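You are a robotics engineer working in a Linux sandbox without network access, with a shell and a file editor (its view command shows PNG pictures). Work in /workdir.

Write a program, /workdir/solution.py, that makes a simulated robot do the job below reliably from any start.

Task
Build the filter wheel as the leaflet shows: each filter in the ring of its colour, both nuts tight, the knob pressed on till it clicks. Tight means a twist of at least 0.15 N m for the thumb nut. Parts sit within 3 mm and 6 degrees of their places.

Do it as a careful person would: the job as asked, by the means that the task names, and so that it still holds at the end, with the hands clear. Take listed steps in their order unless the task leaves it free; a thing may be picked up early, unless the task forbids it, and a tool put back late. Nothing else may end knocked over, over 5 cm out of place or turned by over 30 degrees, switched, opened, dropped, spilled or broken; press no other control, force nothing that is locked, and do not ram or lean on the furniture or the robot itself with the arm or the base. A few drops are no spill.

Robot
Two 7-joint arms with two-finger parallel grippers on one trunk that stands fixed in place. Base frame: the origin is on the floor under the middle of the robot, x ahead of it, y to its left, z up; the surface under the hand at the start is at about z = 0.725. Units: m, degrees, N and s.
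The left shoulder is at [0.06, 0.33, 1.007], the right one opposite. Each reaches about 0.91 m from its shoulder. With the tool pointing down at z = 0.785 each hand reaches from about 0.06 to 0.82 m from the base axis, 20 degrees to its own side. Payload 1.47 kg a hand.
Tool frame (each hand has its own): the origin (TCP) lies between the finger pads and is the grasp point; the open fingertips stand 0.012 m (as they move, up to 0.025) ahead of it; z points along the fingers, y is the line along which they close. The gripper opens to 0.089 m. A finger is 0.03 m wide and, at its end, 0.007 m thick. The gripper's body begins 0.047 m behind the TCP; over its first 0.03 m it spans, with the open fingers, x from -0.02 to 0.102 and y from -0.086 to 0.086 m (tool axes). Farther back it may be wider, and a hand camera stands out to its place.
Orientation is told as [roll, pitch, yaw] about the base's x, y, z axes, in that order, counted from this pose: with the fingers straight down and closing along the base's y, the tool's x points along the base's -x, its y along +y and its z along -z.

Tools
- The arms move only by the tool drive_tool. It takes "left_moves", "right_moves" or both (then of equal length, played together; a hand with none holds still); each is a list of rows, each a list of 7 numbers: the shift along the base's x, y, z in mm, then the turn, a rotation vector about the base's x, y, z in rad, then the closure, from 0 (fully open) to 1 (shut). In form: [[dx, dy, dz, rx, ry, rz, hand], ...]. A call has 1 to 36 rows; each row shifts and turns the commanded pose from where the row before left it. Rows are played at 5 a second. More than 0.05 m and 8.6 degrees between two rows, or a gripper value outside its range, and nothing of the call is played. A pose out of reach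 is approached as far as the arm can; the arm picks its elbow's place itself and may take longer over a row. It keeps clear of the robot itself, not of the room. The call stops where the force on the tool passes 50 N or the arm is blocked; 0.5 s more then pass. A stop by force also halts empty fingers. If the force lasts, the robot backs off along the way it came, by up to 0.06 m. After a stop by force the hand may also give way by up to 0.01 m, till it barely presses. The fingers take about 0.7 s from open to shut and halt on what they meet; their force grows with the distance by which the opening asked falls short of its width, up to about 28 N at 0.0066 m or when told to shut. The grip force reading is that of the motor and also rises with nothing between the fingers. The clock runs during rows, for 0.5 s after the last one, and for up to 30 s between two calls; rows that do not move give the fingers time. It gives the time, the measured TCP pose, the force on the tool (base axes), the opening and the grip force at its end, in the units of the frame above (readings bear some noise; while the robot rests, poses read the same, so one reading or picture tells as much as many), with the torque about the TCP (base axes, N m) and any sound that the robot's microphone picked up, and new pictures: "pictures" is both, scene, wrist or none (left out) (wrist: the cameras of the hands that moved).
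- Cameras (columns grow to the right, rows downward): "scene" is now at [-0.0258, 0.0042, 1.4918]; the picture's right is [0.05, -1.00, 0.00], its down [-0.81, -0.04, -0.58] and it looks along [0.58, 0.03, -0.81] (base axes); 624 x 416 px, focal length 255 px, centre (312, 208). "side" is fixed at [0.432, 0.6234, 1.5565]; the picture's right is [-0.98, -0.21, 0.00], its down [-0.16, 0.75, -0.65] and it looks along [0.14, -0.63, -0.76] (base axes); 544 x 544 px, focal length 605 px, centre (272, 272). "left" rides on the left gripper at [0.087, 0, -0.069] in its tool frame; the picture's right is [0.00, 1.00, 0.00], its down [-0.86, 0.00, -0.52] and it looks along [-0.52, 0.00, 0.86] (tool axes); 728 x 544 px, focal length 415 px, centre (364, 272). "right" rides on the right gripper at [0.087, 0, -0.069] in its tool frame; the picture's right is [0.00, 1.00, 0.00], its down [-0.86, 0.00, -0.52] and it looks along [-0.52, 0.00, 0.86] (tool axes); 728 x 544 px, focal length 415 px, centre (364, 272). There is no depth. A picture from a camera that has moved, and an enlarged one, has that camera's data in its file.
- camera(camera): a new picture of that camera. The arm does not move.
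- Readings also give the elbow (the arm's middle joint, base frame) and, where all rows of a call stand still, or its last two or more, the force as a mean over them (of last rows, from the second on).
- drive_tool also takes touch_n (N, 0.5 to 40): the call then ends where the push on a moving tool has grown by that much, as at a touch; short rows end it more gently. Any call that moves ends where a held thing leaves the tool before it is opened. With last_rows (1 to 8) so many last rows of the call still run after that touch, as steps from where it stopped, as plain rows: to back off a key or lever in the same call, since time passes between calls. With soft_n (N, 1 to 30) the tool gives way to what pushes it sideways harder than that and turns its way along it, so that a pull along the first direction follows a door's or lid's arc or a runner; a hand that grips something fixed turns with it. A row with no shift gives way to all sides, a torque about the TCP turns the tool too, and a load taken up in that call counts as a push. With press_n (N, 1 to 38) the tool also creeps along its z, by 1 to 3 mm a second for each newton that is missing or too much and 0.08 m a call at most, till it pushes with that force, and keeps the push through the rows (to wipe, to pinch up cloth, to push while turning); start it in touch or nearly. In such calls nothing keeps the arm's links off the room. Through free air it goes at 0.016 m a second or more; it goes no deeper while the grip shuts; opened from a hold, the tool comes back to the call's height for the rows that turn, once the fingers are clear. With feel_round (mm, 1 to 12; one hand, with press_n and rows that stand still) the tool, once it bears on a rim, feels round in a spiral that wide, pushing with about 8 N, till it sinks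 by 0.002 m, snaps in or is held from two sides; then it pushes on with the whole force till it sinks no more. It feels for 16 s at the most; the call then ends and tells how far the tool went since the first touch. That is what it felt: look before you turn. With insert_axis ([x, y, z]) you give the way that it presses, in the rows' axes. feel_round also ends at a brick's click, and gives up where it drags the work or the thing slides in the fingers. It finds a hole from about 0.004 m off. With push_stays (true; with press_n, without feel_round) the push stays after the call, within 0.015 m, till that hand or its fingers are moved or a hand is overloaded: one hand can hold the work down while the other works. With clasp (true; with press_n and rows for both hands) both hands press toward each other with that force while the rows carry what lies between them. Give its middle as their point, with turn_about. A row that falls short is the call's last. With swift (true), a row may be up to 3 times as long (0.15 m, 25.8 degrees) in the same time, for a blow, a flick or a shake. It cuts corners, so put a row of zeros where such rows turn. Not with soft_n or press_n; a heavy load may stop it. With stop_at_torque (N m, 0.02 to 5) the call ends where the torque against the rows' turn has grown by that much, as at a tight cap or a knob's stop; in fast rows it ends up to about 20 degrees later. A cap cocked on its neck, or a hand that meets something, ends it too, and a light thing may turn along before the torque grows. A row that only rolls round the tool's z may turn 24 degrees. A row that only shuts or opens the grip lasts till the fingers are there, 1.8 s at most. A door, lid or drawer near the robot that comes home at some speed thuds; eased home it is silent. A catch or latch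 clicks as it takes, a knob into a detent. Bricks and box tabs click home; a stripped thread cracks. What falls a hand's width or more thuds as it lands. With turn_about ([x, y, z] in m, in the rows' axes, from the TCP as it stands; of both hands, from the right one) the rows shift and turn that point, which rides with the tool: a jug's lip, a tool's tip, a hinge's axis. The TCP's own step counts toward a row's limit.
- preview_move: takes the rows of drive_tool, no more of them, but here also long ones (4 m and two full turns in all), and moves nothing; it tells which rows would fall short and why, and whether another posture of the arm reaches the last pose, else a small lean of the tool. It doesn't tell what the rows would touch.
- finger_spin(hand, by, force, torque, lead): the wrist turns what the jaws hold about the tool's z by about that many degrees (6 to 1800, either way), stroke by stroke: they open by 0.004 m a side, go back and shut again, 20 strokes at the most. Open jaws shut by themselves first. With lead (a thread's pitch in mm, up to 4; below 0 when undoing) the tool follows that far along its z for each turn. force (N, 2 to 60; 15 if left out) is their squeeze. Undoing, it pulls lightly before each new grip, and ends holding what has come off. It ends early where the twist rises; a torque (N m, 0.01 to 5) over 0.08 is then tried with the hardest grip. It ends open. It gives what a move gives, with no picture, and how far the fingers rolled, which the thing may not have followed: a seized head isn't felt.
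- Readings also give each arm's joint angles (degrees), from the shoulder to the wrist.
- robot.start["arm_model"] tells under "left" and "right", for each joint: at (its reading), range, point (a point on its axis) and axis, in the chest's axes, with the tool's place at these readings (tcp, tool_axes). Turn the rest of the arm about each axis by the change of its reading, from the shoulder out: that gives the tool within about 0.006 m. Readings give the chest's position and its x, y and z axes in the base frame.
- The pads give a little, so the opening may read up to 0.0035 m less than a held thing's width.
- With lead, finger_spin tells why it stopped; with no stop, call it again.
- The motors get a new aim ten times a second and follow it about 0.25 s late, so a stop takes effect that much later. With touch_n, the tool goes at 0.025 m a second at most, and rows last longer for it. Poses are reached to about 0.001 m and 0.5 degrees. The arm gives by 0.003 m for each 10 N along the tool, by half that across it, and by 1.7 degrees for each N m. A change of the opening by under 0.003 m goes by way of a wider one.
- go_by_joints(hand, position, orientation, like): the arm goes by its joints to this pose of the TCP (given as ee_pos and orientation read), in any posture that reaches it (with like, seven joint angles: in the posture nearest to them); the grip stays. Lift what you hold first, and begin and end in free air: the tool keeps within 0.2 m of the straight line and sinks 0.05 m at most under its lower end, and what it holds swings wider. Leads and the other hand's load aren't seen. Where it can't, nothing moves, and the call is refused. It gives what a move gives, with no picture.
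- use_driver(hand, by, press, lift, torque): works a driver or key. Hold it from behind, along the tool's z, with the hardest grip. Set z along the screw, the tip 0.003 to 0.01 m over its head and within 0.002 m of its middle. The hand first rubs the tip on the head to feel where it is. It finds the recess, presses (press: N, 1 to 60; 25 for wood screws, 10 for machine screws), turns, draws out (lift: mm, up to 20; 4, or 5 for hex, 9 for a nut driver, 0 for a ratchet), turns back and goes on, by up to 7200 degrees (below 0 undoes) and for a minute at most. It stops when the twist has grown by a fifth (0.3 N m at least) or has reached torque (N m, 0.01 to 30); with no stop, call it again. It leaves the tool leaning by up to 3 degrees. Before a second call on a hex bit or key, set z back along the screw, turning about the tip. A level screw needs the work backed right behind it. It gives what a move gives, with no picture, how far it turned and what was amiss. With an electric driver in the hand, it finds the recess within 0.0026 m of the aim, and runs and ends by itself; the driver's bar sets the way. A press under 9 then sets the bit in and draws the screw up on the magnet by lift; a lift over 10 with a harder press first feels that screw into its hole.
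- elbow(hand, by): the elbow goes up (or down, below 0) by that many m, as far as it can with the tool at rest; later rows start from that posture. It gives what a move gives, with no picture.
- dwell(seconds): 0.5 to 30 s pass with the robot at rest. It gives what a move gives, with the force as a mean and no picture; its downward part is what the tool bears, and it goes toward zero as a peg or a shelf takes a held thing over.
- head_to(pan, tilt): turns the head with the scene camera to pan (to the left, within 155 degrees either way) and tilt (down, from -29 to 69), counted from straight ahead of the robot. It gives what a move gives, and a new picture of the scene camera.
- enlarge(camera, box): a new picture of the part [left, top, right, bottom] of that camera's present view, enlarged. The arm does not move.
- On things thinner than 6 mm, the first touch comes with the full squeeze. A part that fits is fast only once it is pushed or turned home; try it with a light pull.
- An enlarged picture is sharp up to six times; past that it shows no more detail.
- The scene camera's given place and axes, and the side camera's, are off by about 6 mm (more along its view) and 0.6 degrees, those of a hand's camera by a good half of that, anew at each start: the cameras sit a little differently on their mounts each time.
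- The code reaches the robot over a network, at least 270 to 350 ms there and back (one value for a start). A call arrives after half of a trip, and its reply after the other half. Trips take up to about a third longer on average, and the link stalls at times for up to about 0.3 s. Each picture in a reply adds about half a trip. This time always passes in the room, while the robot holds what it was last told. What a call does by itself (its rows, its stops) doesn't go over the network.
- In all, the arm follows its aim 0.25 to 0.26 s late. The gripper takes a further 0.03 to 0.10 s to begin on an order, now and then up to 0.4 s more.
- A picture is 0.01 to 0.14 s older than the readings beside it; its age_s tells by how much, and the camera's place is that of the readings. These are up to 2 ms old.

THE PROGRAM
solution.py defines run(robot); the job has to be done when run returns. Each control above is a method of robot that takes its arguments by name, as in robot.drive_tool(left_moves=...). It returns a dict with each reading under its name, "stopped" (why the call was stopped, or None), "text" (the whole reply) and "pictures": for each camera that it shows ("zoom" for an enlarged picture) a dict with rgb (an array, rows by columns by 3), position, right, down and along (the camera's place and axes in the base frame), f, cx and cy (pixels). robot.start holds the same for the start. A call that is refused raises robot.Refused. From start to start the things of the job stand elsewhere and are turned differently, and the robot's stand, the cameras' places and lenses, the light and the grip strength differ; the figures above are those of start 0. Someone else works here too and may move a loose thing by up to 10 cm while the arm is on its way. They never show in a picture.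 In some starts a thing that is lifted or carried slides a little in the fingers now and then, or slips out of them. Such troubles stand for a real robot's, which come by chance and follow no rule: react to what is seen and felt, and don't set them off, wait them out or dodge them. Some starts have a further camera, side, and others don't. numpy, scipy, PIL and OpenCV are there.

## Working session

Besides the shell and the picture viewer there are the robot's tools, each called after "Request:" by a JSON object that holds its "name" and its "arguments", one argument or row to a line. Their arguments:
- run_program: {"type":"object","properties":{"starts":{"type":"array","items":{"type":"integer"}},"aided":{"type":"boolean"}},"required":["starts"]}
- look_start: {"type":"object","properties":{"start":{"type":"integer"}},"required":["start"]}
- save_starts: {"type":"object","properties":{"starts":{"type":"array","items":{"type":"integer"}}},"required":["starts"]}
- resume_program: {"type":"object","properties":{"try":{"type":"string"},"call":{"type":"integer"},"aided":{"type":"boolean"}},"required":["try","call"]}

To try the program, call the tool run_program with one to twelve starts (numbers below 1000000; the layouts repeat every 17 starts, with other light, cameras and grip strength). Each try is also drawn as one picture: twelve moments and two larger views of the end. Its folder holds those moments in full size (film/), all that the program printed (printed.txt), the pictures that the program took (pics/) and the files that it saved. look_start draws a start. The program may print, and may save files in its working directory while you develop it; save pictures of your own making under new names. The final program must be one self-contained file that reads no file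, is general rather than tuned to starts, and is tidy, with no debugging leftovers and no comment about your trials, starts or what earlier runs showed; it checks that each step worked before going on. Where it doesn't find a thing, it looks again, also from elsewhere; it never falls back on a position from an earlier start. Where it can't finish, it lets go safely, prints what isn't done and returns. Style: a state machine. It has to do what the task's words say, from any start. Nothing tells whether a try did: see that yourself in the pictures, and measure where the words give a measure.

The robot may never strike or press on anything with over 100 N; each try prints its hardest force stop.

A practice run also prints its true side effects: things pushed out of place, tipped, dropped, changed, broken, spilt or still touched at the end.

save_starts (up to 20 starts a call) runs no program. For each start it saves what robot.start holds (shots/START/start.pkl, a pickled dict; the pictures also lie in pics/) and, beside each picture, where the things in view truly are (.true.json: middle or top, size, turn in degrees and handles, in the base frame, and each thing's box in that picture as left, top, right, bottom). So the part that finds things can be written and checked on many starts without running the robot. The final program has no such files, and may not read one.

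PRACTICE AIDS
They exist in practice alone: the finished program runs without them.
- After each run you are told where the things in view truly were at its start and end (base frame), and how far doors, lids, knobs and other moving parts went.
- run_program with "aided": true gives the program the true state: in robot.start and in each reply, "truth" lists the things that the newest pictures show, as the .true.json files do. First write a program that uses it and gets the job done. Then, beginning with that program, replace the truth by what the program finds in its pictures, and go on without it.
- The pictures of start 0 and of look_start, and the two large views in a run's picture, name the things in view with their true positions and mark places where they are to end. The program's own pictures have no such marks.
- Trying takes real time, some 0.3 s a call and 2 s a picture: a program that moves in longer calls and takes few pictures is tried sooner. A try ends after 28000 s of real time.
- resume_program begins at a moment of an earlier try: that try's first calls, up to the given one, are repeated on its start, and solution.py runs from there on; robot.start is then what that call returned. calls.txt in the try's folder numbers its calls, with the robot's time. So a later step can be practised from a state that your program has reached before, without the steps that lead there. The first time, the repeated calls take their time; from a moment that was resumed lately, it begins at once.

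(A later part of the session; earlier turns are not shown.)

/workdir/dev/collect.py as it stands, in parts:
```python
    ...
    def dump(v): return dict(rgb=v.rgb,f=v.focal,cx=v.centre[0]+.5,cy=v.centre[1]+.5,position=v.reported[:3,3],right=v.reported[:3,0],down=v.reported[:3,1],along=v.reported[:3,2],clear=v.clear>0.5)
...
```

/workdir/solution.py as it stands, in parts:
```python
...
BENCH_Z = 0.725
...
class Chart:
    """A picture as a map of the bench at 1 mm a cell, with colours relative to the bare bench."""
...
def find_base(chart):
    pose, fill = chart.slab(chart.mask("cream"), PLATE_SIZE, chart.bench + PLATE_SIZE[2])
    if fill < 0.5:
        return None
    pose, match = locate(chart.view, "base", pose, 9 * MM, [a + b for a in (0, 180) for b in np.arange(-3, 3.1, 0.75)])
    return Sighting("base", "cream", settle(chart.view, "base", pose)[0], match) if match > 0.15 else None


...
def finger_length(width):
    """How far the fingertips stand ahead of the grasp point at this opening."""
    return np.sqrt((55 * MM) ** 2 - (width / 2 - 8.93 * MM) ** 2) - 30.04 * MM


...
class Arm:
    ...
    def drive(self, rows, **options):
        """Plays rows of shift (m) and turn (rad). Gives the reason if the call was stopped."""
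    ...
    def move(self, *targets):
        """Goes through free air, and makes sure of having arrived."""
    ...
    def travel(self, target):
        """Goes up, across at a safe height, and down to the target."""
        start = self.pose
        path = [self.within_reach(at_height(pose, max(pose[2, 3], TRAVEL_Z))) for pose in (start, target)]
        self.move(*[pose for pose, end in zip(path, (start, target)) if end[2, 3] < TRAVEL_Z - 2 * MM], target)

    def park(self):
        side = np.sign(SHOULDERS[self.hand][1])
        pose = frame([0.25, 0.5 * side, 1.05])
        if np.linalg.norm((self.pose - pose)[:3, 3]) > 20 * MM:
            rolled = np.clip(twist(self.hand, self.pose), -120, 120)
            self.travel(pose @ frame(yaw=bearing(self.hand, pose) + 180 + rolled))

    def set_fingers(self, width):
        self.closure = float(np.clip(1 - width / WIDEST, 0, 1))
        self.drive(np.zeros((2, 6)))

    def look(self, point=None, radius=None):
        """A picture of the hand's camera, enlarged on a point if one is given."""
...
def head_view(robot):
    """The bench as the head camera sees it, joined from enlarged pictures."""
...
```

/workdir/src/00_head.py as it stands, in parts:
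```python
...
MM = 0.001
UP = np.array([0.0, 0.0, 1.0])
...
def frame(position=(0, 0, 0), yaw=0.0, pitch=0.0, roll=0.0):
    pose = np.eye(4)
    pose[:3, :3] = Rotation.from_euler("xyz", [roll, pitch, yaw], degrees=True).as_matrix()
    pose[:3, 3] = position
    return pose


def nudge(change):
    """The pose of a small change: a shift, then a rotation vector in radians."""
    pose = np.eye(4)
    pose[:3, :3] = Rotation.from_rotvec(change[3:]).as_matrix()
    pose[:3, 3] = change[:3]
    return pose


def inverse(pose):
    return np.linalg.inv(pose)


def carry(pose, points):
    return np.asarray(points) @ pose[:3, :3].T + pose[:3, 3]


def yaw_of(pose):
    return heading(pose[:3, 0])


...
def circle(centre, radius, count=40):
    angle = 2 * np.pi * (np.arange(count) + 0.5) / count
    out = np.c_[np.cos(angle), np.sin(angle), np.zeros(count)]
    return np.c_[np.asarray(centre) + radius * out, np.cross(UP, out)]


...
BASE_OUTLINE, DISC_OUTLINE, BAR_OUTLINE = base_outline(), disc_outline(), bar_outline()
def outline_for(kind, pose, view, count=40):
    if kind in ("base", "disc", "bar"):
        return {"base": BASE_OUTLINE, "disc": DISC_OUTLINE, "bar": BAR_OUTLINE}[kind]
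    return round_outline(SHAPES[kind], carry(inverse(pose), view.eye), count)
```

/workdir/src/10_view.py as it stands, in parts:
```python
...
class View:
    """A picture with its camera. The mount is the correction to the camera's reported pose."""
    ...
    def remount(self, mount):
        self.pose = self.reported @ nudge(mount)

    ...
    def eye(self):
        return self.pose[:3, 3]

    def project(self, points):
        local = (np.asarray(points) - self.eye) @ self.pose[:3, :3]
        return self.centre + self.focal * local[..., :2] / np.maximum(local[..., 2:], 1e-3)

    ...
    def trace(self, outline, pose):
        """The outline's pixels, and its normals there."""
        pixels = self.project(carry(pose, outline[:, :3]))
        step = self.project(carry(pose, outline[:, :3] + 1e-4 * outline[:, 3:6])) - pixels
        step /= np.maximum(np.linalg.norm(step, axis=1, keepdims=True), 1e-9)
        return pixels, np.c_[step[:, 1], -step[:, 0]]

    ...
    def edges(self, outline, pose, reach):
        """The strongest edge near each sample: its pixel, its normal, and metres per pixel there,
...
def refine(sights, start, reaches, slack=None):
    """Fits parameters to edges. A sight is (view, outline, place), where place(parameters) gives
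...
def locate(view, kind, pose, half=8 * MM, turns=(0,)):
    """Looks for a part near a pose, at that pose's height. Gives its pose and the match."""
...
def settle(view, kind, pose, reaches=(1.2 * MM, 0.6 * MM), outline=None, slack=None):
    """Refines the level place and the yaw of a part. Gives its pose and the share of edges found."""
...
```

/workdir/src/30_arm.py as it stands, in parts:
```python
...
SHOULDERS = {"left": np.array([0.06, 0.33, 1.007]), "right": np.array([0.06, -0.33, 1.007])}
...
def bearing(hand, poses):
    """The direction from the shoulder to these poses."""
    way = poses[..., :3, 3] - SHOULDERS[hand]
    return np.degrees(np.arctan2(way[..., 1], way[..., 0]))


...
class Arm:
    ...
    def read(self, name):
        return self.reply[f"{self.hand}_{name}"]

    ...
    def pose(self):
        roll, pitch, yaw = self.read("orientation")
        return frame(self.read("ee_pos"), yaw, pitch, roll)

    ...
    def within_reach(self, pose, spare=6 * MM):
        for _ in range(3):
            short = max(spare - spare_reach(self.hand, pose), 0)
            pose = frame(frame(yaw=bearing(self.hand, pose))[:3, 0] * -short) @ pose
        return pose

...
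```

View /workdir/w/head.png

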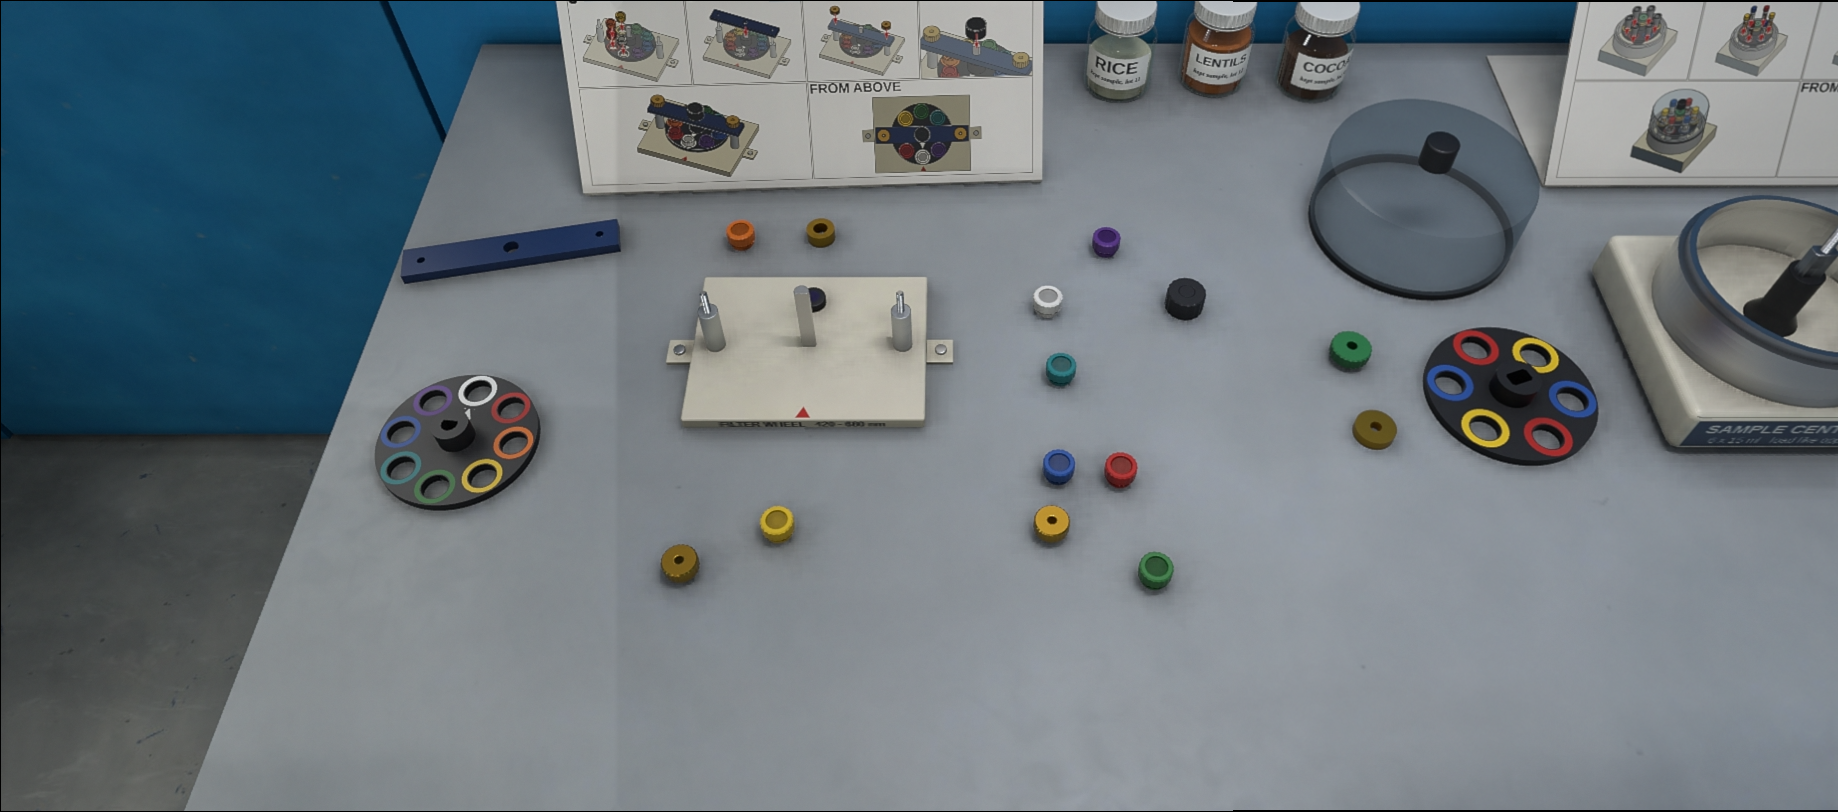

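View /workdir/w/m.png

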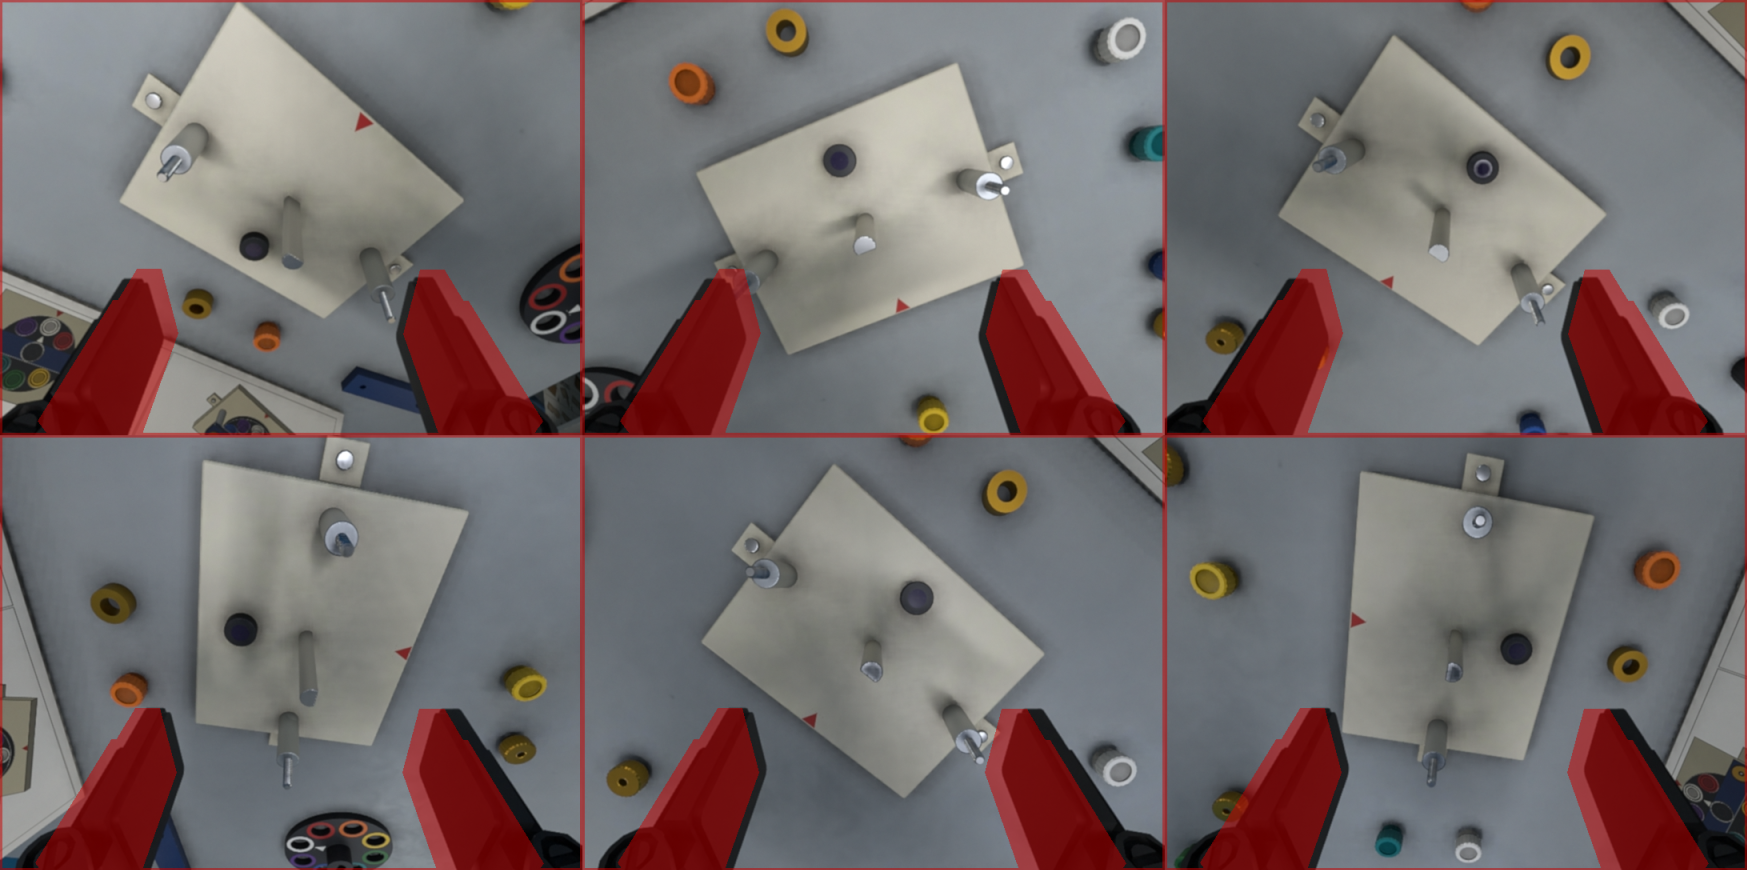

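```bash
cd /workdir; cat > w/lib.py <<'E'
import sys,pickle,json,glob,time,collections
exec(''.join(open(f).read() for f in sorted(glob.glob('/workdir/src/[0-4]*.py'))))
np.set_printoptions(precision=2,suppress=True,linewidth=170)
def V(p,mount=None):
    v=View(p,mount)
    if 'clear' in p: v.clear*=p['clear']
    return v
def overlay(v,items,zoom=1):
    im=cv2.resize(v.rgb,None,fx=zoom,fy=zoom,interpolation=cv2.INTER_CUBIC).copy()
    for o,p,c in items:
        for u in (v.project(carry(p,o[:,:3]))+.5)*zoom-.5: cv2.circle(im,(int(u[0]*16),int(u[1]*16)),16,c,-1,cv2.LINE_AA,4)
    return im
def save(ims,cols,name='w/m.png',s=1):
    while len(ims)%cols: ims.append(ims[0]*0)
    m=np.vstack([np.hstack(ims[i:i+cols]) for i in range(0,len(ims),cols)]); cv2.imwrite('/workdir/'+name,cv2.resize(m,None,fx=s,fy=s,interpolation=cv2.INTER_AREA)[...,::-1])
SETS=sorted(glob.glob('/workdir/runs/01[23]_start*/S.pkl'))
E
cat > w/c3.py <<'E'
exec(open('w/lib.py').read())
def calib(views,kind,guess,outl=None,extra=0):
    ps=[locate(v,kind,guess,20*MM,(-1,0,1))[0] for v in views]
    c=np.median([p[:3,3] for p in ps],0); y0=yaw_of(ps[0])
    def placer(v):
        def place(q):
            v.remount(q[:6]); return frame(c+q[6:9],y0+np.degrees(q[9]))
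        return place
    o=outl if outl is not None else outline_for(kind,None,None)
    q,share=refine([(v,o,placer(v)) for v in views],np.zeros(10),np.array([5,3,1.5,0.7,0.5] if kind=='base' else [3,2,1.5,.7,.5])*MM,np.array([4*MM]*3+[.01]*3+[10*MM,10*MM,3*MM,.05]))
    return q[:6],frame(c+q[6:9],y0+np.degrees(q[9])),share
W=np.array([0,0.027,0.128])
def wp(m): return carry(inverse(nudge(m)),W)
out={}
if __name__=='__main__':
  for f in SETS:
    S=pickle.load(open(f,'rb')); t=time.time()
    md,pd,sd=calib([V(S['left','disc',k]) for k in range(5)],'disc',S['disc'])
    ml,pl,sl=calib([V(S['left','base',k]) for k in range(5)],'base',S['base'])
    mr,pr,sr=calib([V(S['right','base',k]) for k in range(5)],'base',S['base'])
    print(f[-14:-6],'disc',md[:3]*1e3,np.degrees(md[3:]),round(sd,2),round(pd[2,3]*1e3,2),'| plate-disc',(ml-md)[:3]*1e3,np.degrees(ml-md)[3:],'wp',(wp(ml)-wp(md))*1e3,round(sl,2),round(sr,2))
    print('      L',pl[:3,3]*1e3,round(yaw_of(pl),2),'R-L',(pr-pl)[:3,3]*1e3,round(yaw_of(pr)-yaw_of(pl),2),'head',(S['base']-pl)[:2,3]*1e3,round(yaw_of(S['base']),1),round(time.time()-t))
    out[f]=(md,pl)
  pickle.dump(out,open('w/mounts.pkl','wb'))
E
timeout 550 python3 -u w/c3.py
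```

```text
2_start0 disc [-2.41  1.86 -4.28] [-0.1   0.15  0.57] 0.92 725.0 | plate-disc [-0.65  0.01  1.17] [ 0.07  0.18 -0.43] wp [ 0.05  0.16 -1.19] 0.83 0.8
      L [584.31  20.34 736.27] 0.18 R-L [ 0.97 -0.67 -1.14] -0.21 head [-10.64  -3.42] 0.1 8
2_start3 disc [ 1.77  1.71 -1.83] [ 0.57 -0.51  2.77] 0.12 724.36 | plate-disc [ 0.55 -2.48  2.55] [-0.71  1.14 -2.86] wp [-4.4   0.84 -2.26] 0.74 0.77
      L [585.02 119.86 736.82] 0.37 R-L [-0.45  0.94 -0.66] 0.06 head [ 6.04 -1.03] 0.0 8
_start23 disc [-3.1   0.33 -9.99] [-0.04  0.19 -0.47] 0.87 724.49 | plate-disc [ 1.88  0.15 -0.71] [-0.06 -0.56  1.38] wp [ 0.11 -0.35  0.71] 0.81 0.76
      L [634.82  20.61 737.8 ] -0.67 R-L [-0.45 -0.99 -2.73] 0.94 head [1.86 9.22] -0.1 8
_start25 disc [ 0.66 -1.97 -1.14] [-0.28  0.08  0.15] 0.74 725.49 | plate-disc [-0.81 -0.38  1.38] [ 0.    0.19 -0.15] wp [ 0.32  0.39 -1.37] 0.71 0.74
      L [584.63 170.21 736.44] 0.29 R-L [ 0.84  0.73 -0.96] 0.02 head [-2.12  6.63] 0.2 8
_start27 disc [ 0.72 -0.94 -1.3 ] [-0.1  -0.31  0.25] 0.12 724.15 | plate-disc [-3.6  -1.23 -0.33] [0.42 0.12 0.21] wp [3.44 2.14 0.11] 0.75 0.77
      L [634.61  20.45 737.53] -0.37 R-L [-0.2  -1.02 -1.27] 0.72 head [-5.08 -6.1 ] 0.0 8
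_start31 disc [-1.03 -0.1   3.44] [ 0.04  0.43 -0.9 ] 0.29 725.44 | plate-disc [ 3.04 -2.09 -0.97] [-0.05 -0.15  1.03] wp [-2.23  1.99  0.98] 0.71 0.66
      L [635.51  70.77 738.59] -0.2 R-L [-1.04  1.15 -3.91] 0.17 head [11.75 11.94] -0.7 8
```

```bash
cd /workdir; cat > w/c4.py <<'E'
exec(open('w/lib.py').read())
s=pickle.load(open('shots/0/start.pkl','rb'))
class R: start=s
arms={h:Arm(R,h) for h in SHOULDERS}
def poses(a,p,views):
    out=[]
    for tw,pitch,dx,dy,z in views:
        yaw=bearing(a.hand,p)+180+tw
        out.append(a.within_reach(frame([*(p[:2,3]+np.array([dx,dy])*MM),z],yaw,pitch),15*MM))
    return out
def cov(a,p,views):
    H=poses(a,p,views); J=[];n=[]
    for h in H:
        v=a.plain; v.reported=h@a.lens
        def f(q):
            v.remount(q[:6]); return v.project(carry(frame(p[:3,3]+[q[6],q[7],0],np.degrees(q[8])),BASE_OUTLINE[:,:3]))
        v.remount(np.zeros(6)); px,nrm=v.trace(BASE_OUTLINE,p)
        ok=(px[:,0]>0)&(px[:,0]<728)&(px[:,1]>0)&(px[:,1]<544)&~((px[:,1]>335)&(abs(px[:,0]-364)>130)); n.append(ok.sum())
        J.append(np.array([((f(np.eye(9)[k]*1e-6)-f(np.zeros(9)))*nrm).sum(1)[ok]/1e-6 for k in range(9)]).T)
    J=np.vstack(J); C=np.linalg.inv(J.T@J)*1.0**2
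    W=np.array([0,0.027,0.128]); G=np.c_[np.eye(3),-np.cross(np.eye(3),W).T*-1]
    G=np.array([(carry(nudge(np.eye(6)[k]*1e-6),W)-W)/1e-6 for k in range(6)]).T; G=a.lens[:3,:3]@G
    return np.sqrt(np.diag(G@C[:6,:6]@G.T))*1e3,np.sqrt(np.diag(C)[6:8])*1e3,np.degrees(np.sqrt(C[8,8])).round(3),min(n)
sets={'old':[(-120,0,0,0,.87),(-60,12,0,0,.88),(0,20,0,0,.87),(60,12,0,0,.88),(120,0,0,0,.87)],
'A':[(-120,0,0,60,.86),(-120,0,0,-60,.86),(0,10,0,0,.86),(120,0,0,60,.86),(120,0,0,-60,.86)],
'B':[(-125,0,0,60,.86),(-55,0,0,-60,.86),(0,15,0,60,.86),(55,0,-50,0,.86),(125,0,0,-60,.86)],
'C':[(-125,0,0,60,.86),(-90,0,0,-60,.86),(-10,10,0,-60,.86),(10,10,0,60,.86),(90,0,0,60,.86),(125,0,0,-60,.86)],
'D':[(-125,0,-60,0,.86),(-90,0,30,0,.86),(-10,10,0,-60,.86),(10,10,0,60,.86),(90,0,30,0,.86),(125,0,-60,0,.86)],
'E':[(-125,0,-60,50,.86),(-90,0,20,-50,.86),(-10,10,-40,-60,.86),(10,10,20,60,.86),(90,0,20,50,.86),(125,0,-60,-50,.86)],
}
for k,vs in sets.items():
    for h,b in (('left',(.585,.12)),('left',(.635,-.03)),('right',(.635,.17))):
        print(k,h,b,*cov(arms[h],frame([*b,.737]),vs))
E
python3 w/c4.py
```

```text
old left (0.585, 0.12) [0.11 0.13 0.07] [0.03 0.03] 0.087 186
old left (0.635, -0.03) [0.1  0.13 0.06] [0.03 0.03] 0.085 191
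old right (0.635, 0.17) [0.1  0.11 0.06] [0.03 0.03] 0.052 187
A left (0.585, 0.12) [0.07 0.09 0.05] [0.02 0.03] 0.03 142
A left (0.635, -0.03) [0.07 0.09 0.05] [0.02 0.03] 0.031 144
A right (0.635, 0.17) [0.07 0.08 0.05] [0.03 0.03] 0.037 161
B left (0.585, 0.12) [0.08 0.08 0.05] [0.03 0.03] 0.03 142
B left (0.635, -0.03) [0.08 0.08 0.05] [0.02 0.03] 0.031 145
B right (0.635, 0.17) [0.08 0.06 0.05] [0.03 0.03] 0.031 144
C left (0.585, 0.12) [0.07 0.08 0.05] [0.02 0.03] 0.026 142
C left (0.635, -0.03) [0.07 0.07 0.05] [0.02 0.03] 0.026 145
C right (0.635, 0.17) [0.07 0.06 0.04] [0.03 0.03] 0.03 171
D left (0.585, 0.12) [0.07 0.07 0.05] [0.02 0.02] 0.03 177
D left (0.635, -0.03) [0.07 0.08 0.05] [0.02 0.02] 0.031 177
D right (0.635, 0.17) [0.07 0.07 0.04] [0.03 0.03] 0.034 165
E left (0.585, 0.12) [0.07 0.07 0.05] [0.02 0.02] 0.027 147
E left (0.635, -0.03) [0.07 0.07 0.05] [0.02 0.03] 0.027 147
E right (0.635, 0.17) [0.07 0.07 0.05] [0.03 0.03] 0.036 144
```

```bash
cd /workdir; cat > w/c5.py <<'E'
exec(open('w/lib.py').read())
TRUE={0:(.585,.02),3:(.585,.12),23:(.635,.02),25:(.585,.17),27:(.635,.02),31:(.635,.07)}
rows=[];ims=[]
for f in SETS:
    S=pickle.load(open(f,'rb')); n=int(f.split('start')[1].split('/')[0]); B=frame([*TRUE[n],.737])
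    for h in('left','right'):
        views=[V(S[h,'base',k]) for k in range(5)]
        def placer(v):
            def place(q): v.remount(q[:6]); return B
            return place
        q,share=refine([(v,BASE_OUTLINE,placer(v)) for v in views],np.zeros(6),np.array([10,6,4,3,2,1.5,1,0.7,0.7,.7])*MM,np.array([4*MM]*3+[.01]*3))
        print(n,h,q[:3]*1e3,np.degrees(q[3:]),round(share,2),end=' ; ' if h=='left' else '\n')
        for v in views:
            v.remount(q); fd,nr,w=v.edges(BASE_OUTLINE,B,1*MM); px,_=v.trace(BASE_OUTLINE,B)
            r=((fd-px)*nr).sum(1)*w/MM
            out=np.cross(BASE_OUTLINE[:,3:6],UP); P=carry(B,BASE_OUTLINE[:,:3]); e=v.eye-P
            ang=np.degrees(np.arctan2((e*out).sum(1),e[:,2]))
            sg=np.sign(((v.project(P+1e-4*out)-px)*nr).sum(1))
            for k in np.nonzero(w>0)[0]: rows.append((BASE_OUTLINE[k,6],ang[k],r[k]*sg[k],abs(out[k,0])>.5,n,h=='left'))
        if n in(3,23) and h=='left': ims+=[overlay(views[k],[(BASE_OUTLINE,B,(255,0,0))],1.0) for k in(0,3)]
rows=np.array(rows)
for c in range(3):
    for ax in (0,1):
        print(c,ax,end=': ')
        for a in range(-50,50,10):
            m=(rows[:,0]==c)&(rows[:,1]>=a)&(rows[:,1]<a+10)&(rows[:,3]==ax)
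            if m.sum()>20: print(f'{a}:{np.median(rows[m,2]):.2f}±{rows[m,2].std():.2f}',end=' ')
        print()
save(ims,2)
E
timeout 550 python3 -u w/c5.py
```

```text
0 left [-2.64  2.66 -4.39] [0.18 0.26 0.31] 0.44 ; 0 right [ 3.4   5.41 -4.26] [0.03 0.08 0.22] 0.59
3 left [ 2.87 -0.68  0.62] [-0.16  0.49  0.25] 0.73 ; 3 right [-6.46  0.59  1.13] [-0.28  0.47 -0.07] 0.32
23 left [-2.17  0.08 -9.73] [-0.13 -0.09  0.25] 0.51 ; 23 right [-1.49 -2.16 -1.8 ] [ 0.2  -0.47  0.25] 0.31
25 left [-0.89 -2.19 -0.59] [-0.23  0.42  0.2 ] 0.44 ; 25 right [ 2.32 -1.68  5.3 ] [-0.78 -0.49 -0.1 ] 0.39
27 left [-3.78 -2.39 -1.56] [0.38 0.1  0.17] 0.45 ; 27 right [ 1.27 -1.39 -1.45] [ 0.2   0.5  -0.11] 0.42
31 left [ 1.66 -2.76  2.37] [-0.03  0.38 -0.07] 0.34 ; 31 right [-4.14  2.86 -0.  ] [ 0.75  0.5  -0.86] 0.2
0 0: -50:-0.33±0.45 -40:-0.02±0.28 -30:-0.02±0.24 -20:0.00±0.29 -10:0.03±0.23 0:-0.03±0.43 
0 1: -50:0.01±0.51 -40:0.02±0.29 -30:0.01±0.26 -20:-0.04±0.29 -10:0.01±0.18 0:0.05±0.22 10:0.02±0.14 
1 0: -40:0.03±0.29 -30:0.04±0.38 -20:0.13±0.28 -10:0.15±0.23 0:-0.06±0.33 10:0.03±0.32 20:-0.02±0.25 
1 1: 
2 0: -30:-0.07±0.33 -20:-0.05±0.31 -10:-0.04±0.29 0:0.08±0.32 10:-0.23±0.43 20:0.01±0.34 
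2 1: -40:0.13±0.29 -30:-0.03±0.31 -20:-0.09±0.36 -10:-0.07±0.27 0:-0.05±0.33 10:-0.09±0.30 20:0.03±0.37 30:0.03±0.41 
```

```bash
cd /workdir; cat > w/c6.py <<'E'
exec(open('w/lib.py').read())
TRUE={0:(.585,.02),3:(.585,.12),23:(.635,.02),25:(.585,.17),27:(.635,.02),31:(.635,.07)}
class DV(View):
    k1=0;fs=0;dc=np.zeros(2)
    def project(s,points):
        local=(np.asarray(points)-s.eye)@s.pose[:3,:3]; xy=local[...,:2]/np.maximum(local[...,2:],1e-3)
        return s.centre+s.dc+s.focal*(1+s.fs)*xy*(1+s.k1*(xy**2).sum(-1,keepdims=True))
for f in SETS[:4]:
    S=pickle.load(open(f,'rb')); n=int(f.split('start')[1].split('/')[0]); B=frame([*TRUE[n],.737])
    for h in('left','right'):
      for mode in (0,1,2):
        views=[DV(S[h,'base',k]) for k in range(5)]
        for k,v in enumerate(views): v.clear*=S[h,'base',k]['clear']
        def placer(v):
            def place(q):
                v.remount(q[:6]); v.k1=q[10]*(mode>0); v.fs=q[11]*(mode>1); return frame(B[:3,3]+q[6:9],np.degrees(q[9]))
            return place
        q,share=refine([(v,BASE_OUTLINE,placer(v)) for v in views],np.zeros(12),np.array([10,6,4,3,2,1.5,1,0.7,0.7])*MM,np.array([4*MM]*3+[.01]*3+[5*MM,5*MM,.01*MM,.02,.1,.05]))
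        P=placer(views[0])(q)
        print(n,h,mode,q[:3]*1e3,np.degrees(q[3:6]),'B',q[6:9]*1e3,round(np.degrees(q[9]),2),'k1,f',q[10:].round(4)*100,round(share,2))
        if mode==0:
          for v in views:
            placer(v)(q); p,s=settle(v,'base',P,(.7*MM,.7*MM)); print('   ',(p-P)[:2,3]*1e3,round(yaw_of(p)-yaw_of(P),2),round(s,2),end='')
          print()
E
timeout 550 python3 -u w/c6.py
```

```text
0 left 0 [-2.96  1.86 -3.18] [-0.04  0.31  0.18] B [-0.68  0.33 -0.67] 0.13 k1,f [0. 0.] 0.82
    [-0.1 -0. ] 0.0 0.88    [0.03 0.18] -0.01 0.87    [ 0.05 -0.01] -0.03 0.88    [ 0.01 -0.07] 0.0 0.84    [-0.02 -0.12] 0.01 0.78
0 left 1 [-2.95  1.75 -3.14] [-0.07  0.31  0.18] B [-0.68  0.32 -0.63] 0.13 k1,f [-0.23  0.  ] 0.82
0 left 2 [-2.83  2.34 -0.96] [0.08 0.27 0.27] B [-0.67  0.34 -0.65] 0.03 k1,f [-0.11 -0.94] 0.83
0 right 0 [ 2.57  4.48 -2.19] [-0.03  0.29  0.3 ] B [ 0.28 -0.33 -1.82] -0.0 k1,f [0. 0.] 0.8
    [ 0.08 -0.05] -0.02 0.78    [-0.06 -0.08] -0.0 0.83    [-0.03 -0.01] 0.02 0.9    [-0.02  0.23] 0.02 0.87    [ 0.08 -0.  ] -0.02 0.77
0 right 1 [ 2.54  4.67 -2.41] [0.02 0.3  0.32] B [ 0.27 -0.34 -1.86] -0.02 k1,f [0.55 0.  ] 0.81
0 right 2 [2.45 5.14 1.91] [0.11 0.33 0.25] B [ 0.27 -0.32 -1.32] 0.05 k1,f [-0.34 -1.94] 0.82
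3 left 0 [ 2.29 -0.78  0.56] [-0.16  0.64 -0.13] B [ 0.   -0.13 -0.  ] 0.4 k1,f [0. 0.] 0.76
    [-0.09 -0.05] 0.02 0.79    [-0.   -0.02] -0.0 0.86    [-0.03  0.02] -0.02 0.81    [-0.02  0.18] -0.02 0.89    [ 0.06 -0.29] 0.03 0.79
3 left 1 [ 2.28 -0.84  0.92] [-0.19  0.64 -0.12] B [-0.02 -0.12 -0.  ] 0.4 k1,f [-0.81  0.  ] 0.74
3 left 2 [ 2.32 -0.56  2.88] [-0.11  0.64 -0.13] B [-0.02 -0.11  0.  ] 0.41 k1,f [-0.97 -0.83] 0.76
3 right 0 [-3.07  1.54  1.88] [ 0.   -0.37 -0.45] B [-0.44  0.78 -0.77] 0.46 k1,f [0. 0.] 0.78
    [ 0. -0.] -0.04 0.81    [-0.01  0.05] 0.01 0.74    [0.03 0.07] 0.0 0.79    [ 0.02 -0.14] 0.0 0.83    [-0.03  0.  ] 0.02 0.7
3 right 1 [-3.05  1.6   1.78] [ 0.01 -0.37 -0.48] B [-0.43  0.78 -0.74] 0.49 k1,f [0.15 0.  ] 0.77
3 right 2 [-2.91  2.18  3.97] [ 0.1  -0.42 -0.25] B [-0.48  0.82 -0.01] 0.25 k1,f [-0.38 -1.2 ] 0.76
23 left 0 [ -1.15   0.47 -10.63] [-0.1  -0.39  0.94] B [-0.18  0.61  0.73] -0.7 k1,f [0. 0.] 0.82
    [ 0.12 -0.11] -0.06 0.79    [-0.1 -0. ] -0.02 0.76    [0.02 0.11] 0.01 0.86    [ 0.04 -0.02] -0.0 0.9    [-0.01 -0.07] 0.0 0.8
23 left 1 [ -1.19   0.5  -10.68] [-0.1  -0.38  0.95] B [-0.2   0.62  0.84] -0.72 k1,f [-0.17  0.  ] 0.81
23 left 2 [-0.92  0.84 -7.82] [-0.02 -0.44  0.92] B [-0.2   0.59  1.  ] -0.69 k1,f [-0.64 -1.2 ] 0.81
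23 right 0 [-1.22 -1.99  0.24] [ 0.31 -0.4   0.03] B [-0.62 -0.38 -1.86] 0.31 k1,f [0. 0.] 0.75
    [ 0.   -0.06] -0.0 0.91    [-0.05 -0.01] 0.02 0.74    [-0.04  0.03] 0.02 0.83    [0.04 0.35] 0.04 0.8    [ 0.12 -0.1 ] 0.01 0.73
23 right 1 [-1.29 -1.95  0.33] [ 0.32 -0.38 -0.06] B [-0.6  -0.4  -1.79] 0.4 k1,f [-0.35  0.  ] 0.76
23 right 2 [-1.27 -1.23  3.14] [ 0.48 -0.39  0.04] B [-0.62 -0.39 -1.42] 0.32 k1,f [-0.82 -1.31] 0.78
25 left 0 [-0.3  -2.24 -0.27] [-0.3   0.31 -0.05] B [-0.4   0.2  -0.01] 0.34 k1,f [0. 0.] 0.71
    [ 0.06 -0.1 ] -0.05 0.78    [0.03 0.04] 0.01 0.79    [-0.05 -0.29] -0.03 0.81    [-0.06  0.07] -0.02 0.83    [0.09 0.21] 0.01 0.74
25 left 1 [-0.24 -2.03 -0.21] [-0.25  0.3  -0.06] B [-0.4   0.21 -0.01] 0.34 k1,f [-0.09  0.  ] 0.72
25 left 2 [-0.11 -1.85  0.89] [-0.21  0.27 -0.05] B [-0.39  0.21 -0.01] 0.32 k1,f [-0.32 -0.45] 0.73
25 right 0 [-0.94  1.65  5.93] [ 0.17  0.26 -0.2 ] B [ 0.46  0.93 -1.47] 0.26 k1,f [0. 0.] 0.74
    [-0.   -0.06] -0.02 0.87    [-0.11  0.07] -0.0 0.77    [0.03 0.06] 0.02 0.85    [0.12 0.  ] 0.0 0.83    [-0.03 -0.16] -0.03 0.65
25 right 1 [-0.96  1.47  6.35] [ 0.14  0.27 -0.2 ] B [ 0.48  0.93 -1.58] 0.26 k1,f [-0.71  0.  ] 0.76
25 right 2 [-0.62  1.96  9.55] [ 0.26  0.18 -0.01] B [ 0.46  0.92 -1.43] 0.06 k1,f [-1.25 -1.39] 0.77
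```

```bash
cd /workdir; cat > dev/collect.py <<'E'
import pickle
def run(robot):
    S={}
    arms={h:Arm(robot,h) for h in SHOULDERS}
    for a in arms.values(): a.park()
    v=head_view(robot)
    def dump(v): return dict(rgb=v.rgb,f=v.focal,cx=v.centre[0]+.5,cy=v.centre[1]+.5,position=v.reported[:3,3],right=v.reported[:3,0],down=v.reported[:3,1],along=v.reported[:3,2],clear=v.clear>0.5)
    S['head']=dump(v); S['truth']=robot.camera(camera='scene').get('truth')
    ch=Chart(v,BENCH_Z); b=find_base(ch); p=b.pose
    S['base']=b.pose
    views=[(-125,0,-60,50,.86),(-90,0,20,-50,.86),(-10,25,-40,-50,.86),(10,25,0,50,.86),(90,0,20,50,.86),(125,0,-60,-50,.86),(125,-12,-30,0,.87),(0,0,-30,0,.86),(-125,-12,-30,0,.87)]
    for h,a in arms.items():
        a.set_fingers(0.085)
        for k,(tw,pitch,dx,dy,z) in enumerate(views):
            a.travel(a.within_reach(frame([*(p[:2,3]+np.array([dx,dy])*MM),z],bearing(h,p)+180+tw,pitch),15*MM)) if k==0 else a.move(a.within_reach(frame([*(p[:2,3]+np.array([dx,dy])*MM),z],bearing(h,p)+180+tw,pitch),15*MM))
            S[h,'base',k]=dump(a.look()); S[h,'hand',k]=a.pose
        a.set_fingers(0.02); out=[]
        for dx,dy in ((-48,-40),(-48,30)):
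            q=frame([*(p[:2,3]+np.array([dx,dy])*MM),0.737+0.031],180)
            a.travel(q)
            a.drive([[0,0,-.5*MM,0,0,0]]*24,touch_n=3); r=robot.dwell(seconds=1); pic=a.look()
            out.append((round((r[h+'_ee_pos'][2]-finger_length(a.width)-.737)*1e3,2),round(((pic.reported@inverse(a.lens))[2,3]-finger_length(a.width)-.737)*1e3,2),r[h+'_force'][2]))
            S[h,'touch',dy]=dump(pic)
        print(h,out,a.lens[:3,3].round(4))
        a.park()
    pickle.dump(S,open('S.pkl','wb'))
E
cat src/[0-3]*.py dev/collect.py > solution.py; python3 -c "import solution"
```

```text
(no output)
```

Request:
{"name": "run_program", "arguments": {
  "starts": [0,23,22],
  "aided": true
}}

```text
start 0: the program ran to its end; ended at 143 s after 71 calls; force stops 0; side effects: none; picture: runs/014_start0/film.png
truly, at the start (base frame, m): spacer bush middle [0.641, -0.104, 0.731], turned -22.0 degrees; filter disc middle [0.403, 0.187, 0.738], turned -68.0 degrees; purple filter middle [0.686, 0.095, 0.734], turned 12.0 degrees; blue filter middle [0.407, -0.24, 0.734], turned -103.0 degrees; teal filter middle [0.509, -0.131, 0.734], turned -119.0 degrees; green filter middle [0.428, -0.129, 0.734], turned 56.0 degrees; yellow filter middle [0.583, -0.187, 0.734], turned -14.0 degrees; orange filter middle [0.717, 0.138, 0.734], turned -175.0 degrees; red filter middle [0.576, -0.123, 0.734], turned 174.0 degrees; white filter middle [0.653, -0.255, 0.734], turned 13.0 degrees; bridge bar middle [0.644, 0.256, 0.73], turned -93.0 degrees; thumb nut middle [0.407, -0.04, 0.733], turned 84.0 degrees; thumb nut middle [0.47, 0.032, 0.733], turned 134.0 degrees; wheel knob middle [0.72, -0.008, 0.735], turned -97.0 degrees; clamp washer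 middle [0.505, -0.425, 0.729], turned -90.0 degrees; rotor thumb nut middle [0.58, -0.42, 0.733], turned 90.0 degrees
truly, at the end (base frame, m): spacer bush middle [0.641, -0.104, 0.731], turned -22.0 degrees; filter disc middle [0.403, 0.187, 0.738], turned -68.0 degrees; purple filter middle [0.686, 0.095, 0.734], turned 12.0 degrees; blue filter middle [0.407, -0.24, 0.734], turned -103.0 degrees; teal filter middle [0.509, -0.131, 0.734], turned -119.0 degrees; green filter middle [0.428, -0.129, 0.734], turned 56.0 degrees; yellow filter middle [0.583, -0.187, 0.734], turned -14.0 degrees; orange filter middle [0.717, 0.138, 0.734], turned -175.0 degrees; red filter middle [0.576, -0.123, 0.734], turned 174.0 degrees; white filter middle [0.653, -0.255, 0.734], turned 13.0 degrees; bridge bar middle [0.644, 0.256, 0.73], turned -93.0 degrees; thumb nut middle [0.407, -0.04, 0.733], turned 84.0 degrees; thumb nut middle [0.47, 0.032, 0.733], turned 134.0 degrees; wheel knob middle [0.72, -0.008, 0.735], turned -97.0 degrees; clamp washer middle [0.505, -0.425, 0.729], turned -90.0 degrees; rotor middle [0.54, -0.54, 0.738], turned -70.0 degrees
left [(np.float64(0.15), np.float64(0.51), -0.4), (np.float64(0.35), np.float64(0.53), 0.0)] [-0.0872 -0.0001  0.0697]
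right [(np.float64(0.36), np.float64(0.79), 0.9), (np.float64(0.26), np.float64(0.81), -0.4)] [-0.0865 -0.0008  0.0683]

start 23: the program ran to its end; ended at 146 s after 73 calls; force stops 0; side effects: none; picture: runs/014_start23/film.png
truly, at the start (base frame, m): spacer bush middle [0.535, -0.057, 0.731], turned -62.0 degrees; filter disc middle [0.605, 0.274, 0.738], turned -62.0 degrees; purple filter middle [0.461, -0.033, 0.734], turned 65.0 degrees; blue filter middle [0.47, 0.018, 0.734], turned -58.0 degrees; teal filter middle [0.712, -0.172, 0.734], turned -145.0 degrees; green filter middle [0.584, -0.219, 0.734], turned 156.0 degrees; yellow filter middle [0.567, 0.15, 0.734], turned 60.0 degrees; orange filter middle [0.779, -0.11, 0.734], turned -114.0 degrees; red filter middle [0.708, -0.122, 0.734], turned -2.0 degrees; white filter middle [0.48, -0.112, 0.734], turned 97.0 degrees; bridge bar middle [0.769, 0.236, 0.73], turned -103.0 degrees; thumb nut middle [0.766, 0.03, 0.733], turned -124.0 degrees; thumb nut middle [0.502, 0.13, 0.733], turned -176.0 degrees; wheel knob middle [0.759, -0.027, 0.735], turned 9.0 degrees; clamp washer middle [0.555, -0.425, 0.729], turned -90.0 degrees; rotor thumb nut middle [0.63, -0.42, 0.733], turned 90.0 degrees
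truly, at the end (base frame, m): spacer bush middle [0.535, -0.057, 0.731], turned -62.0 degrees; filter disc middle [0.605, 0.274, 0.738], turned -62.0 degrees; purple filter middle [0.461, -0.033, 0.734], turned 65.0 degrees; blue filter middle [0.47, 0.018, 0.734], turned -58.0 degrees; teal filter middle [0.712, -0.172, 0.734], turned -145.0 degrees; green filter middle [0.584, -0.219, 0.734], turned 156.0 degrees; yellow filter middle [0.567, 0.15, 0.734], turned 60.0 degrees; orange filter middle [0.779, -0.11, 0.734], turned -114.0 degrees; red filter middle [0.708, -0.122, 0.734], turned -2.0 degrees; white filter middle [0.48, -0.112, 0.734], turned 97.0 degrees; bridge bar middle [0.769, 0.236, 0.73], turned -103.0 degrees; thumb nut middle [0.766, 0.03, 0.733], turned -124.0 degrees; thumb nut middle [0.502, 0.13, 0.733], turned -176.0 degrees; wheel knob middle [0.759, -0.027, 0.735], turned 9.0 degrees; clamp washer middle [0.555, -0.425, 0.729], turned -90.0 degrees
left [(np.float64(0.26), np.float64(0.27), 1.3), (np.float64(0.26), np.float64(0.76), -0.7)] [-0.0855  0.0005  0.0675]
right [(np.float64(0.25), np.float64(0.27), 0.2), (np.float64(0.25), np.float64(0.19), -0.5)] [-0.0871 -0.0004  0.069 ]

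start 22: the program ran to its end; ended at 146 s after 72 calls; force stops 0; side effects: none; picture: runs/014_start22/film.png
truly, at the start (base frame, m): spacer bush middle [0.577, 0.095, 0.731], turned 132.0 degrees; filter disc middle [0.601, 0.211, 0.738], turned -70.0 degrees; purple filter middle [0.725, -0.399, 0.734], turned 107.0 degrees; blue filter middle [0.383, -0.334, 0.734], turned -6.0 degrees; teal filter middle [0.63, -0.353, 0.734], turned -90.0 degrees; green filter middle [0.719, -0.166, 0.734], turned 1.0 degrees; yellow filter middle [0.547, -0.31, 0.734], turned -52.0 degrees; orange filter middle [0.795, 0.166, 0.734], turned 162.0 degrees; red filter middle [0.64, -0.296, 0.734], turned 61.0 degrees; white filter middle [0.808, -0.295, 0.734], turned 69.0 degrees; bridge bar middle [0.735, 0.17, 0.73], turned -90.0 degrees; thumb nut middle [0.456, 0.19, 0.733], turned -117.0 degrees; thumb nut middle [0.5, 0.031, 0.733], turned -161.0 degrees; wheel knob middle [0.523, -0.141, 0.735], turned 48.0 degrees; clamp washer middle [0.555, -0.475, 0.729], turned -90.0 degrees; rotor thumb nut middle [0.63, -0.47, 0.733], turned 90.0 degrees
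truly, at the end (base frame, m): spacer bush middle [0.577, 0.095, 0.731], turned 132.0 degrees; filter disc middle [0.601, 0.211, 0.738], turned -70.0 degrees; purple filter middle [0.725, -0.399, 0.734], turned 107.0 degrees; blue filter middle [0.383, -0.334, 0.734], turned -6.0 degrees; teal filter middle [0.63, -0.353, 0.734], turned -90.0 degrees; green filter middle [0.719, -0.166, 0.734], turned 1.0 degrees; yellow filter middle [0.547, -0.31, 0.734], turned -52.0 degrees; orange filter middle [0.795, 0.166, 0.734], turned 162.0 degrees; red filter middle [0.64, -0.296, 0.734], turned 61.0 degrees; white filter middle [0.808, -0.295, 0.734], turned 69.0 degrees; bridge bar middle [0.735, 0.17, 0.73], turned -90.0 degrees; thumb nut middle [0.456, 0.19, 0.733], turned -117.0 degrees; thumb nut middle [0.5, 0.031, 0.733], turned -161.0 degrees; wheel knob middle [0.523, -0.141, 0.735], turned 48.0 degrees; clamp washer middle [0.555, -0.475, 0.729], turned -90.0 degrees
left [(np.float64(0.35), np.float64(0.07), 0.4), (np.float64(0.45), np.float64(0.08), 0.3)] [-0.0872  0.0002  0.0701]
right [(np.float64(0.35), np.float64(0.33), 0.3), (np.float64(0.45), np.float64(0.16), 0.8)] [-0.0871 -0.0012  0.0685]
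```

```bash
cd /workdir; cat > w/c7.py <<'E'
exec(open('w/lib.py').read())
TRUE={0:(.585,.02),3:(.585,.12),23:(.635,.02),22:(.635,-.03)}
for f in sorted(glob.glob('runs/014*/S.pkl')):
    S=pickle.load(open(f,'rb')); n=int(f.split('start')[1].split('/')[0]); B=frame([*TRUE[n],.737])
    for h in('left','right'):
      L=[inverse(S[h,'hand',k])@V(S[h,'base',k]).reported for k in range(9)]
      print(n,h,'lens',np.mean([l[:3,3] for l in L],0)*1e3,np.std([l[:3,3] for l in L],0)*1e3,np.degrees(np.std([Rotation.from_matrix(l[:3,:3]@L[0][:3,:3].T).as_rotvec() for l in L],0)))
      for mode in (0,1):
        views=[V(S[h,'base',k]) for k in range(9)]
        if mode:
            for k,v in enumerate(views): v.reported=S[h,'hand',k]@L[0]
        def placer(v):
            def place(q):
                v.remount(q[:6]); return frame(B[:3,3]+q[6:9],*np.degrees(q[9:12]))
            return place
        q,share=refine([(v,BASE_OUTLINE,placer(v)) for v in views],np.zeros(12),np.array([10,6,4,3,2,1.5,1,0.7,0.7])*MM,np.array([4*MM]*3+[.01]*3+[5*MM,5*MM,5*MM,.02,.01,.01]))
        P=placer(views[0])(q)
        r=[]
        for v in views:
            placer(v)(q); p,s=settle(v,'base',P,(.7*MM,.7*MM)); r.append([*((p-P)[:2,3]*1e3),yaw_of(p)-yaw_of(P)])
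        print('   ',mode,q[:3]*1e3,np.degrees(q[3:6]),'B',q[6:9]*1e3,np.degrees(q[9:]),round(share,2),'per view',np.std(r,0))
E
timeout 550 python3 -u w/c7.py
```

```text
0 left lens [-86.93   0.07  69.71] [0.54 0.56 0.22] [0.05 0.05 0.11]
    0 [-2.26  2.15 -4.12] [-0.06  0.13  0.35] B [-0.84  0.31  0.32] [-0.08  0.02  0.08] 0.74 per view [0.07 0.14 0.03]
    1 [-3.05  1.65 -3.88] [-0.16  0.18  0.37] B [-0.16 -0.12 -0.1 ] [-0.07  0.12  0.12] 0.62 per view [0.2  0.5  0.11]
0 right lens [-86.86   0.14  68.47] [0.69 0.67 0.35] [0.04 0.04 0.08]
    0 [ 1.97  4.29 -3.55] [-0.19  0.44  0.18] B [ 0.28 -0.35 -0.43] [0.13 0.02 0.02] 0.7 per view [0.1  0.23 0.03]
    1 [ 2.17  5.31 -3.77] [-0.21  0.46  0.29] B [-0.09  0.15  0.87] [ 0.12  0.21 -0.03] 0.64 per view [0.13 0.17 0.05]
22 left lens [-86.49   0.15  70.02] [0.43 0.39 0.4 ] [0.06 0.1  0.07]
    0 [-6.27 -1.02 -0.05] [-0.13 -0.13  0.22] B [-0.19  1.04  0.62] [ 0.02 -0.17  0.25] 0.71 per view [0.11 0.12 0.05]
    1 [-6.81 -0.47 -0.7 ] [ 0.08 -0.17 -0.08] B [-0.4   0.19  1.34] [ 0.31 -0.38  0.1 ] 0.58 per view [0.14 0.16 0.1 ]
22 right lens [-86.5    0.04  68.72] [1.06 0.82 0.32] [0.09 0.13 0.06]
    0 [ 0.79  2.24 -2.31] [-0.05 -0.03 -0.05] B [-0.25 -0.52 -0.62] [ 0.09 -0.01  0.18] 0.72 per view [0.13 0.14 0.04]
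    1 [ 0.48  4.24 -1.96] [ 0.17 -0.05  0.22] B [-0.27  0.1  -0.04] [-0.12 -0.05  0.07] 0.68 per view [0.14 0.17 0.06]
23 left lens [-85.43  -0.12  67.45] [0.28 0.33 0.27] [0.06 0.05 0.05]
    0 [ -1.44   0.46 -10.96] [-0.13 -0.26  0.24] B [-0.19  0.48  0.88] [0.01 0.09 0.02] 0.72 per view [0.11 0.14 0.04]
    1 [-2.07 -0.13 -9.56] [-0.08 -0.23  0.11] B [-0.04  0.12 -0.49] [0.14 0.05 0.02] 0.68 per view [0.13 0.15 0.05]
23 right lens [-86.66  -0.07  69.04] [0.72 0.71 0.38] [0.05 0.06 0.12]
    0 [-1.2  -1.5  -1.08] [ 0.32 -0.44  0.31] B [-0.74 -0.22 -0.46] [ 0.07 -0.03 -0.05] 0.7 per view [0.1  0.12 0.03]
    1 [-1.87 -0.53 -1.14] [ 0.28 -0.46  0.69] B [-0.44  0.35  0.35] [-0.13  0.41  0.01] 0.49 per view [0.4  0.24 0.1 ]
```

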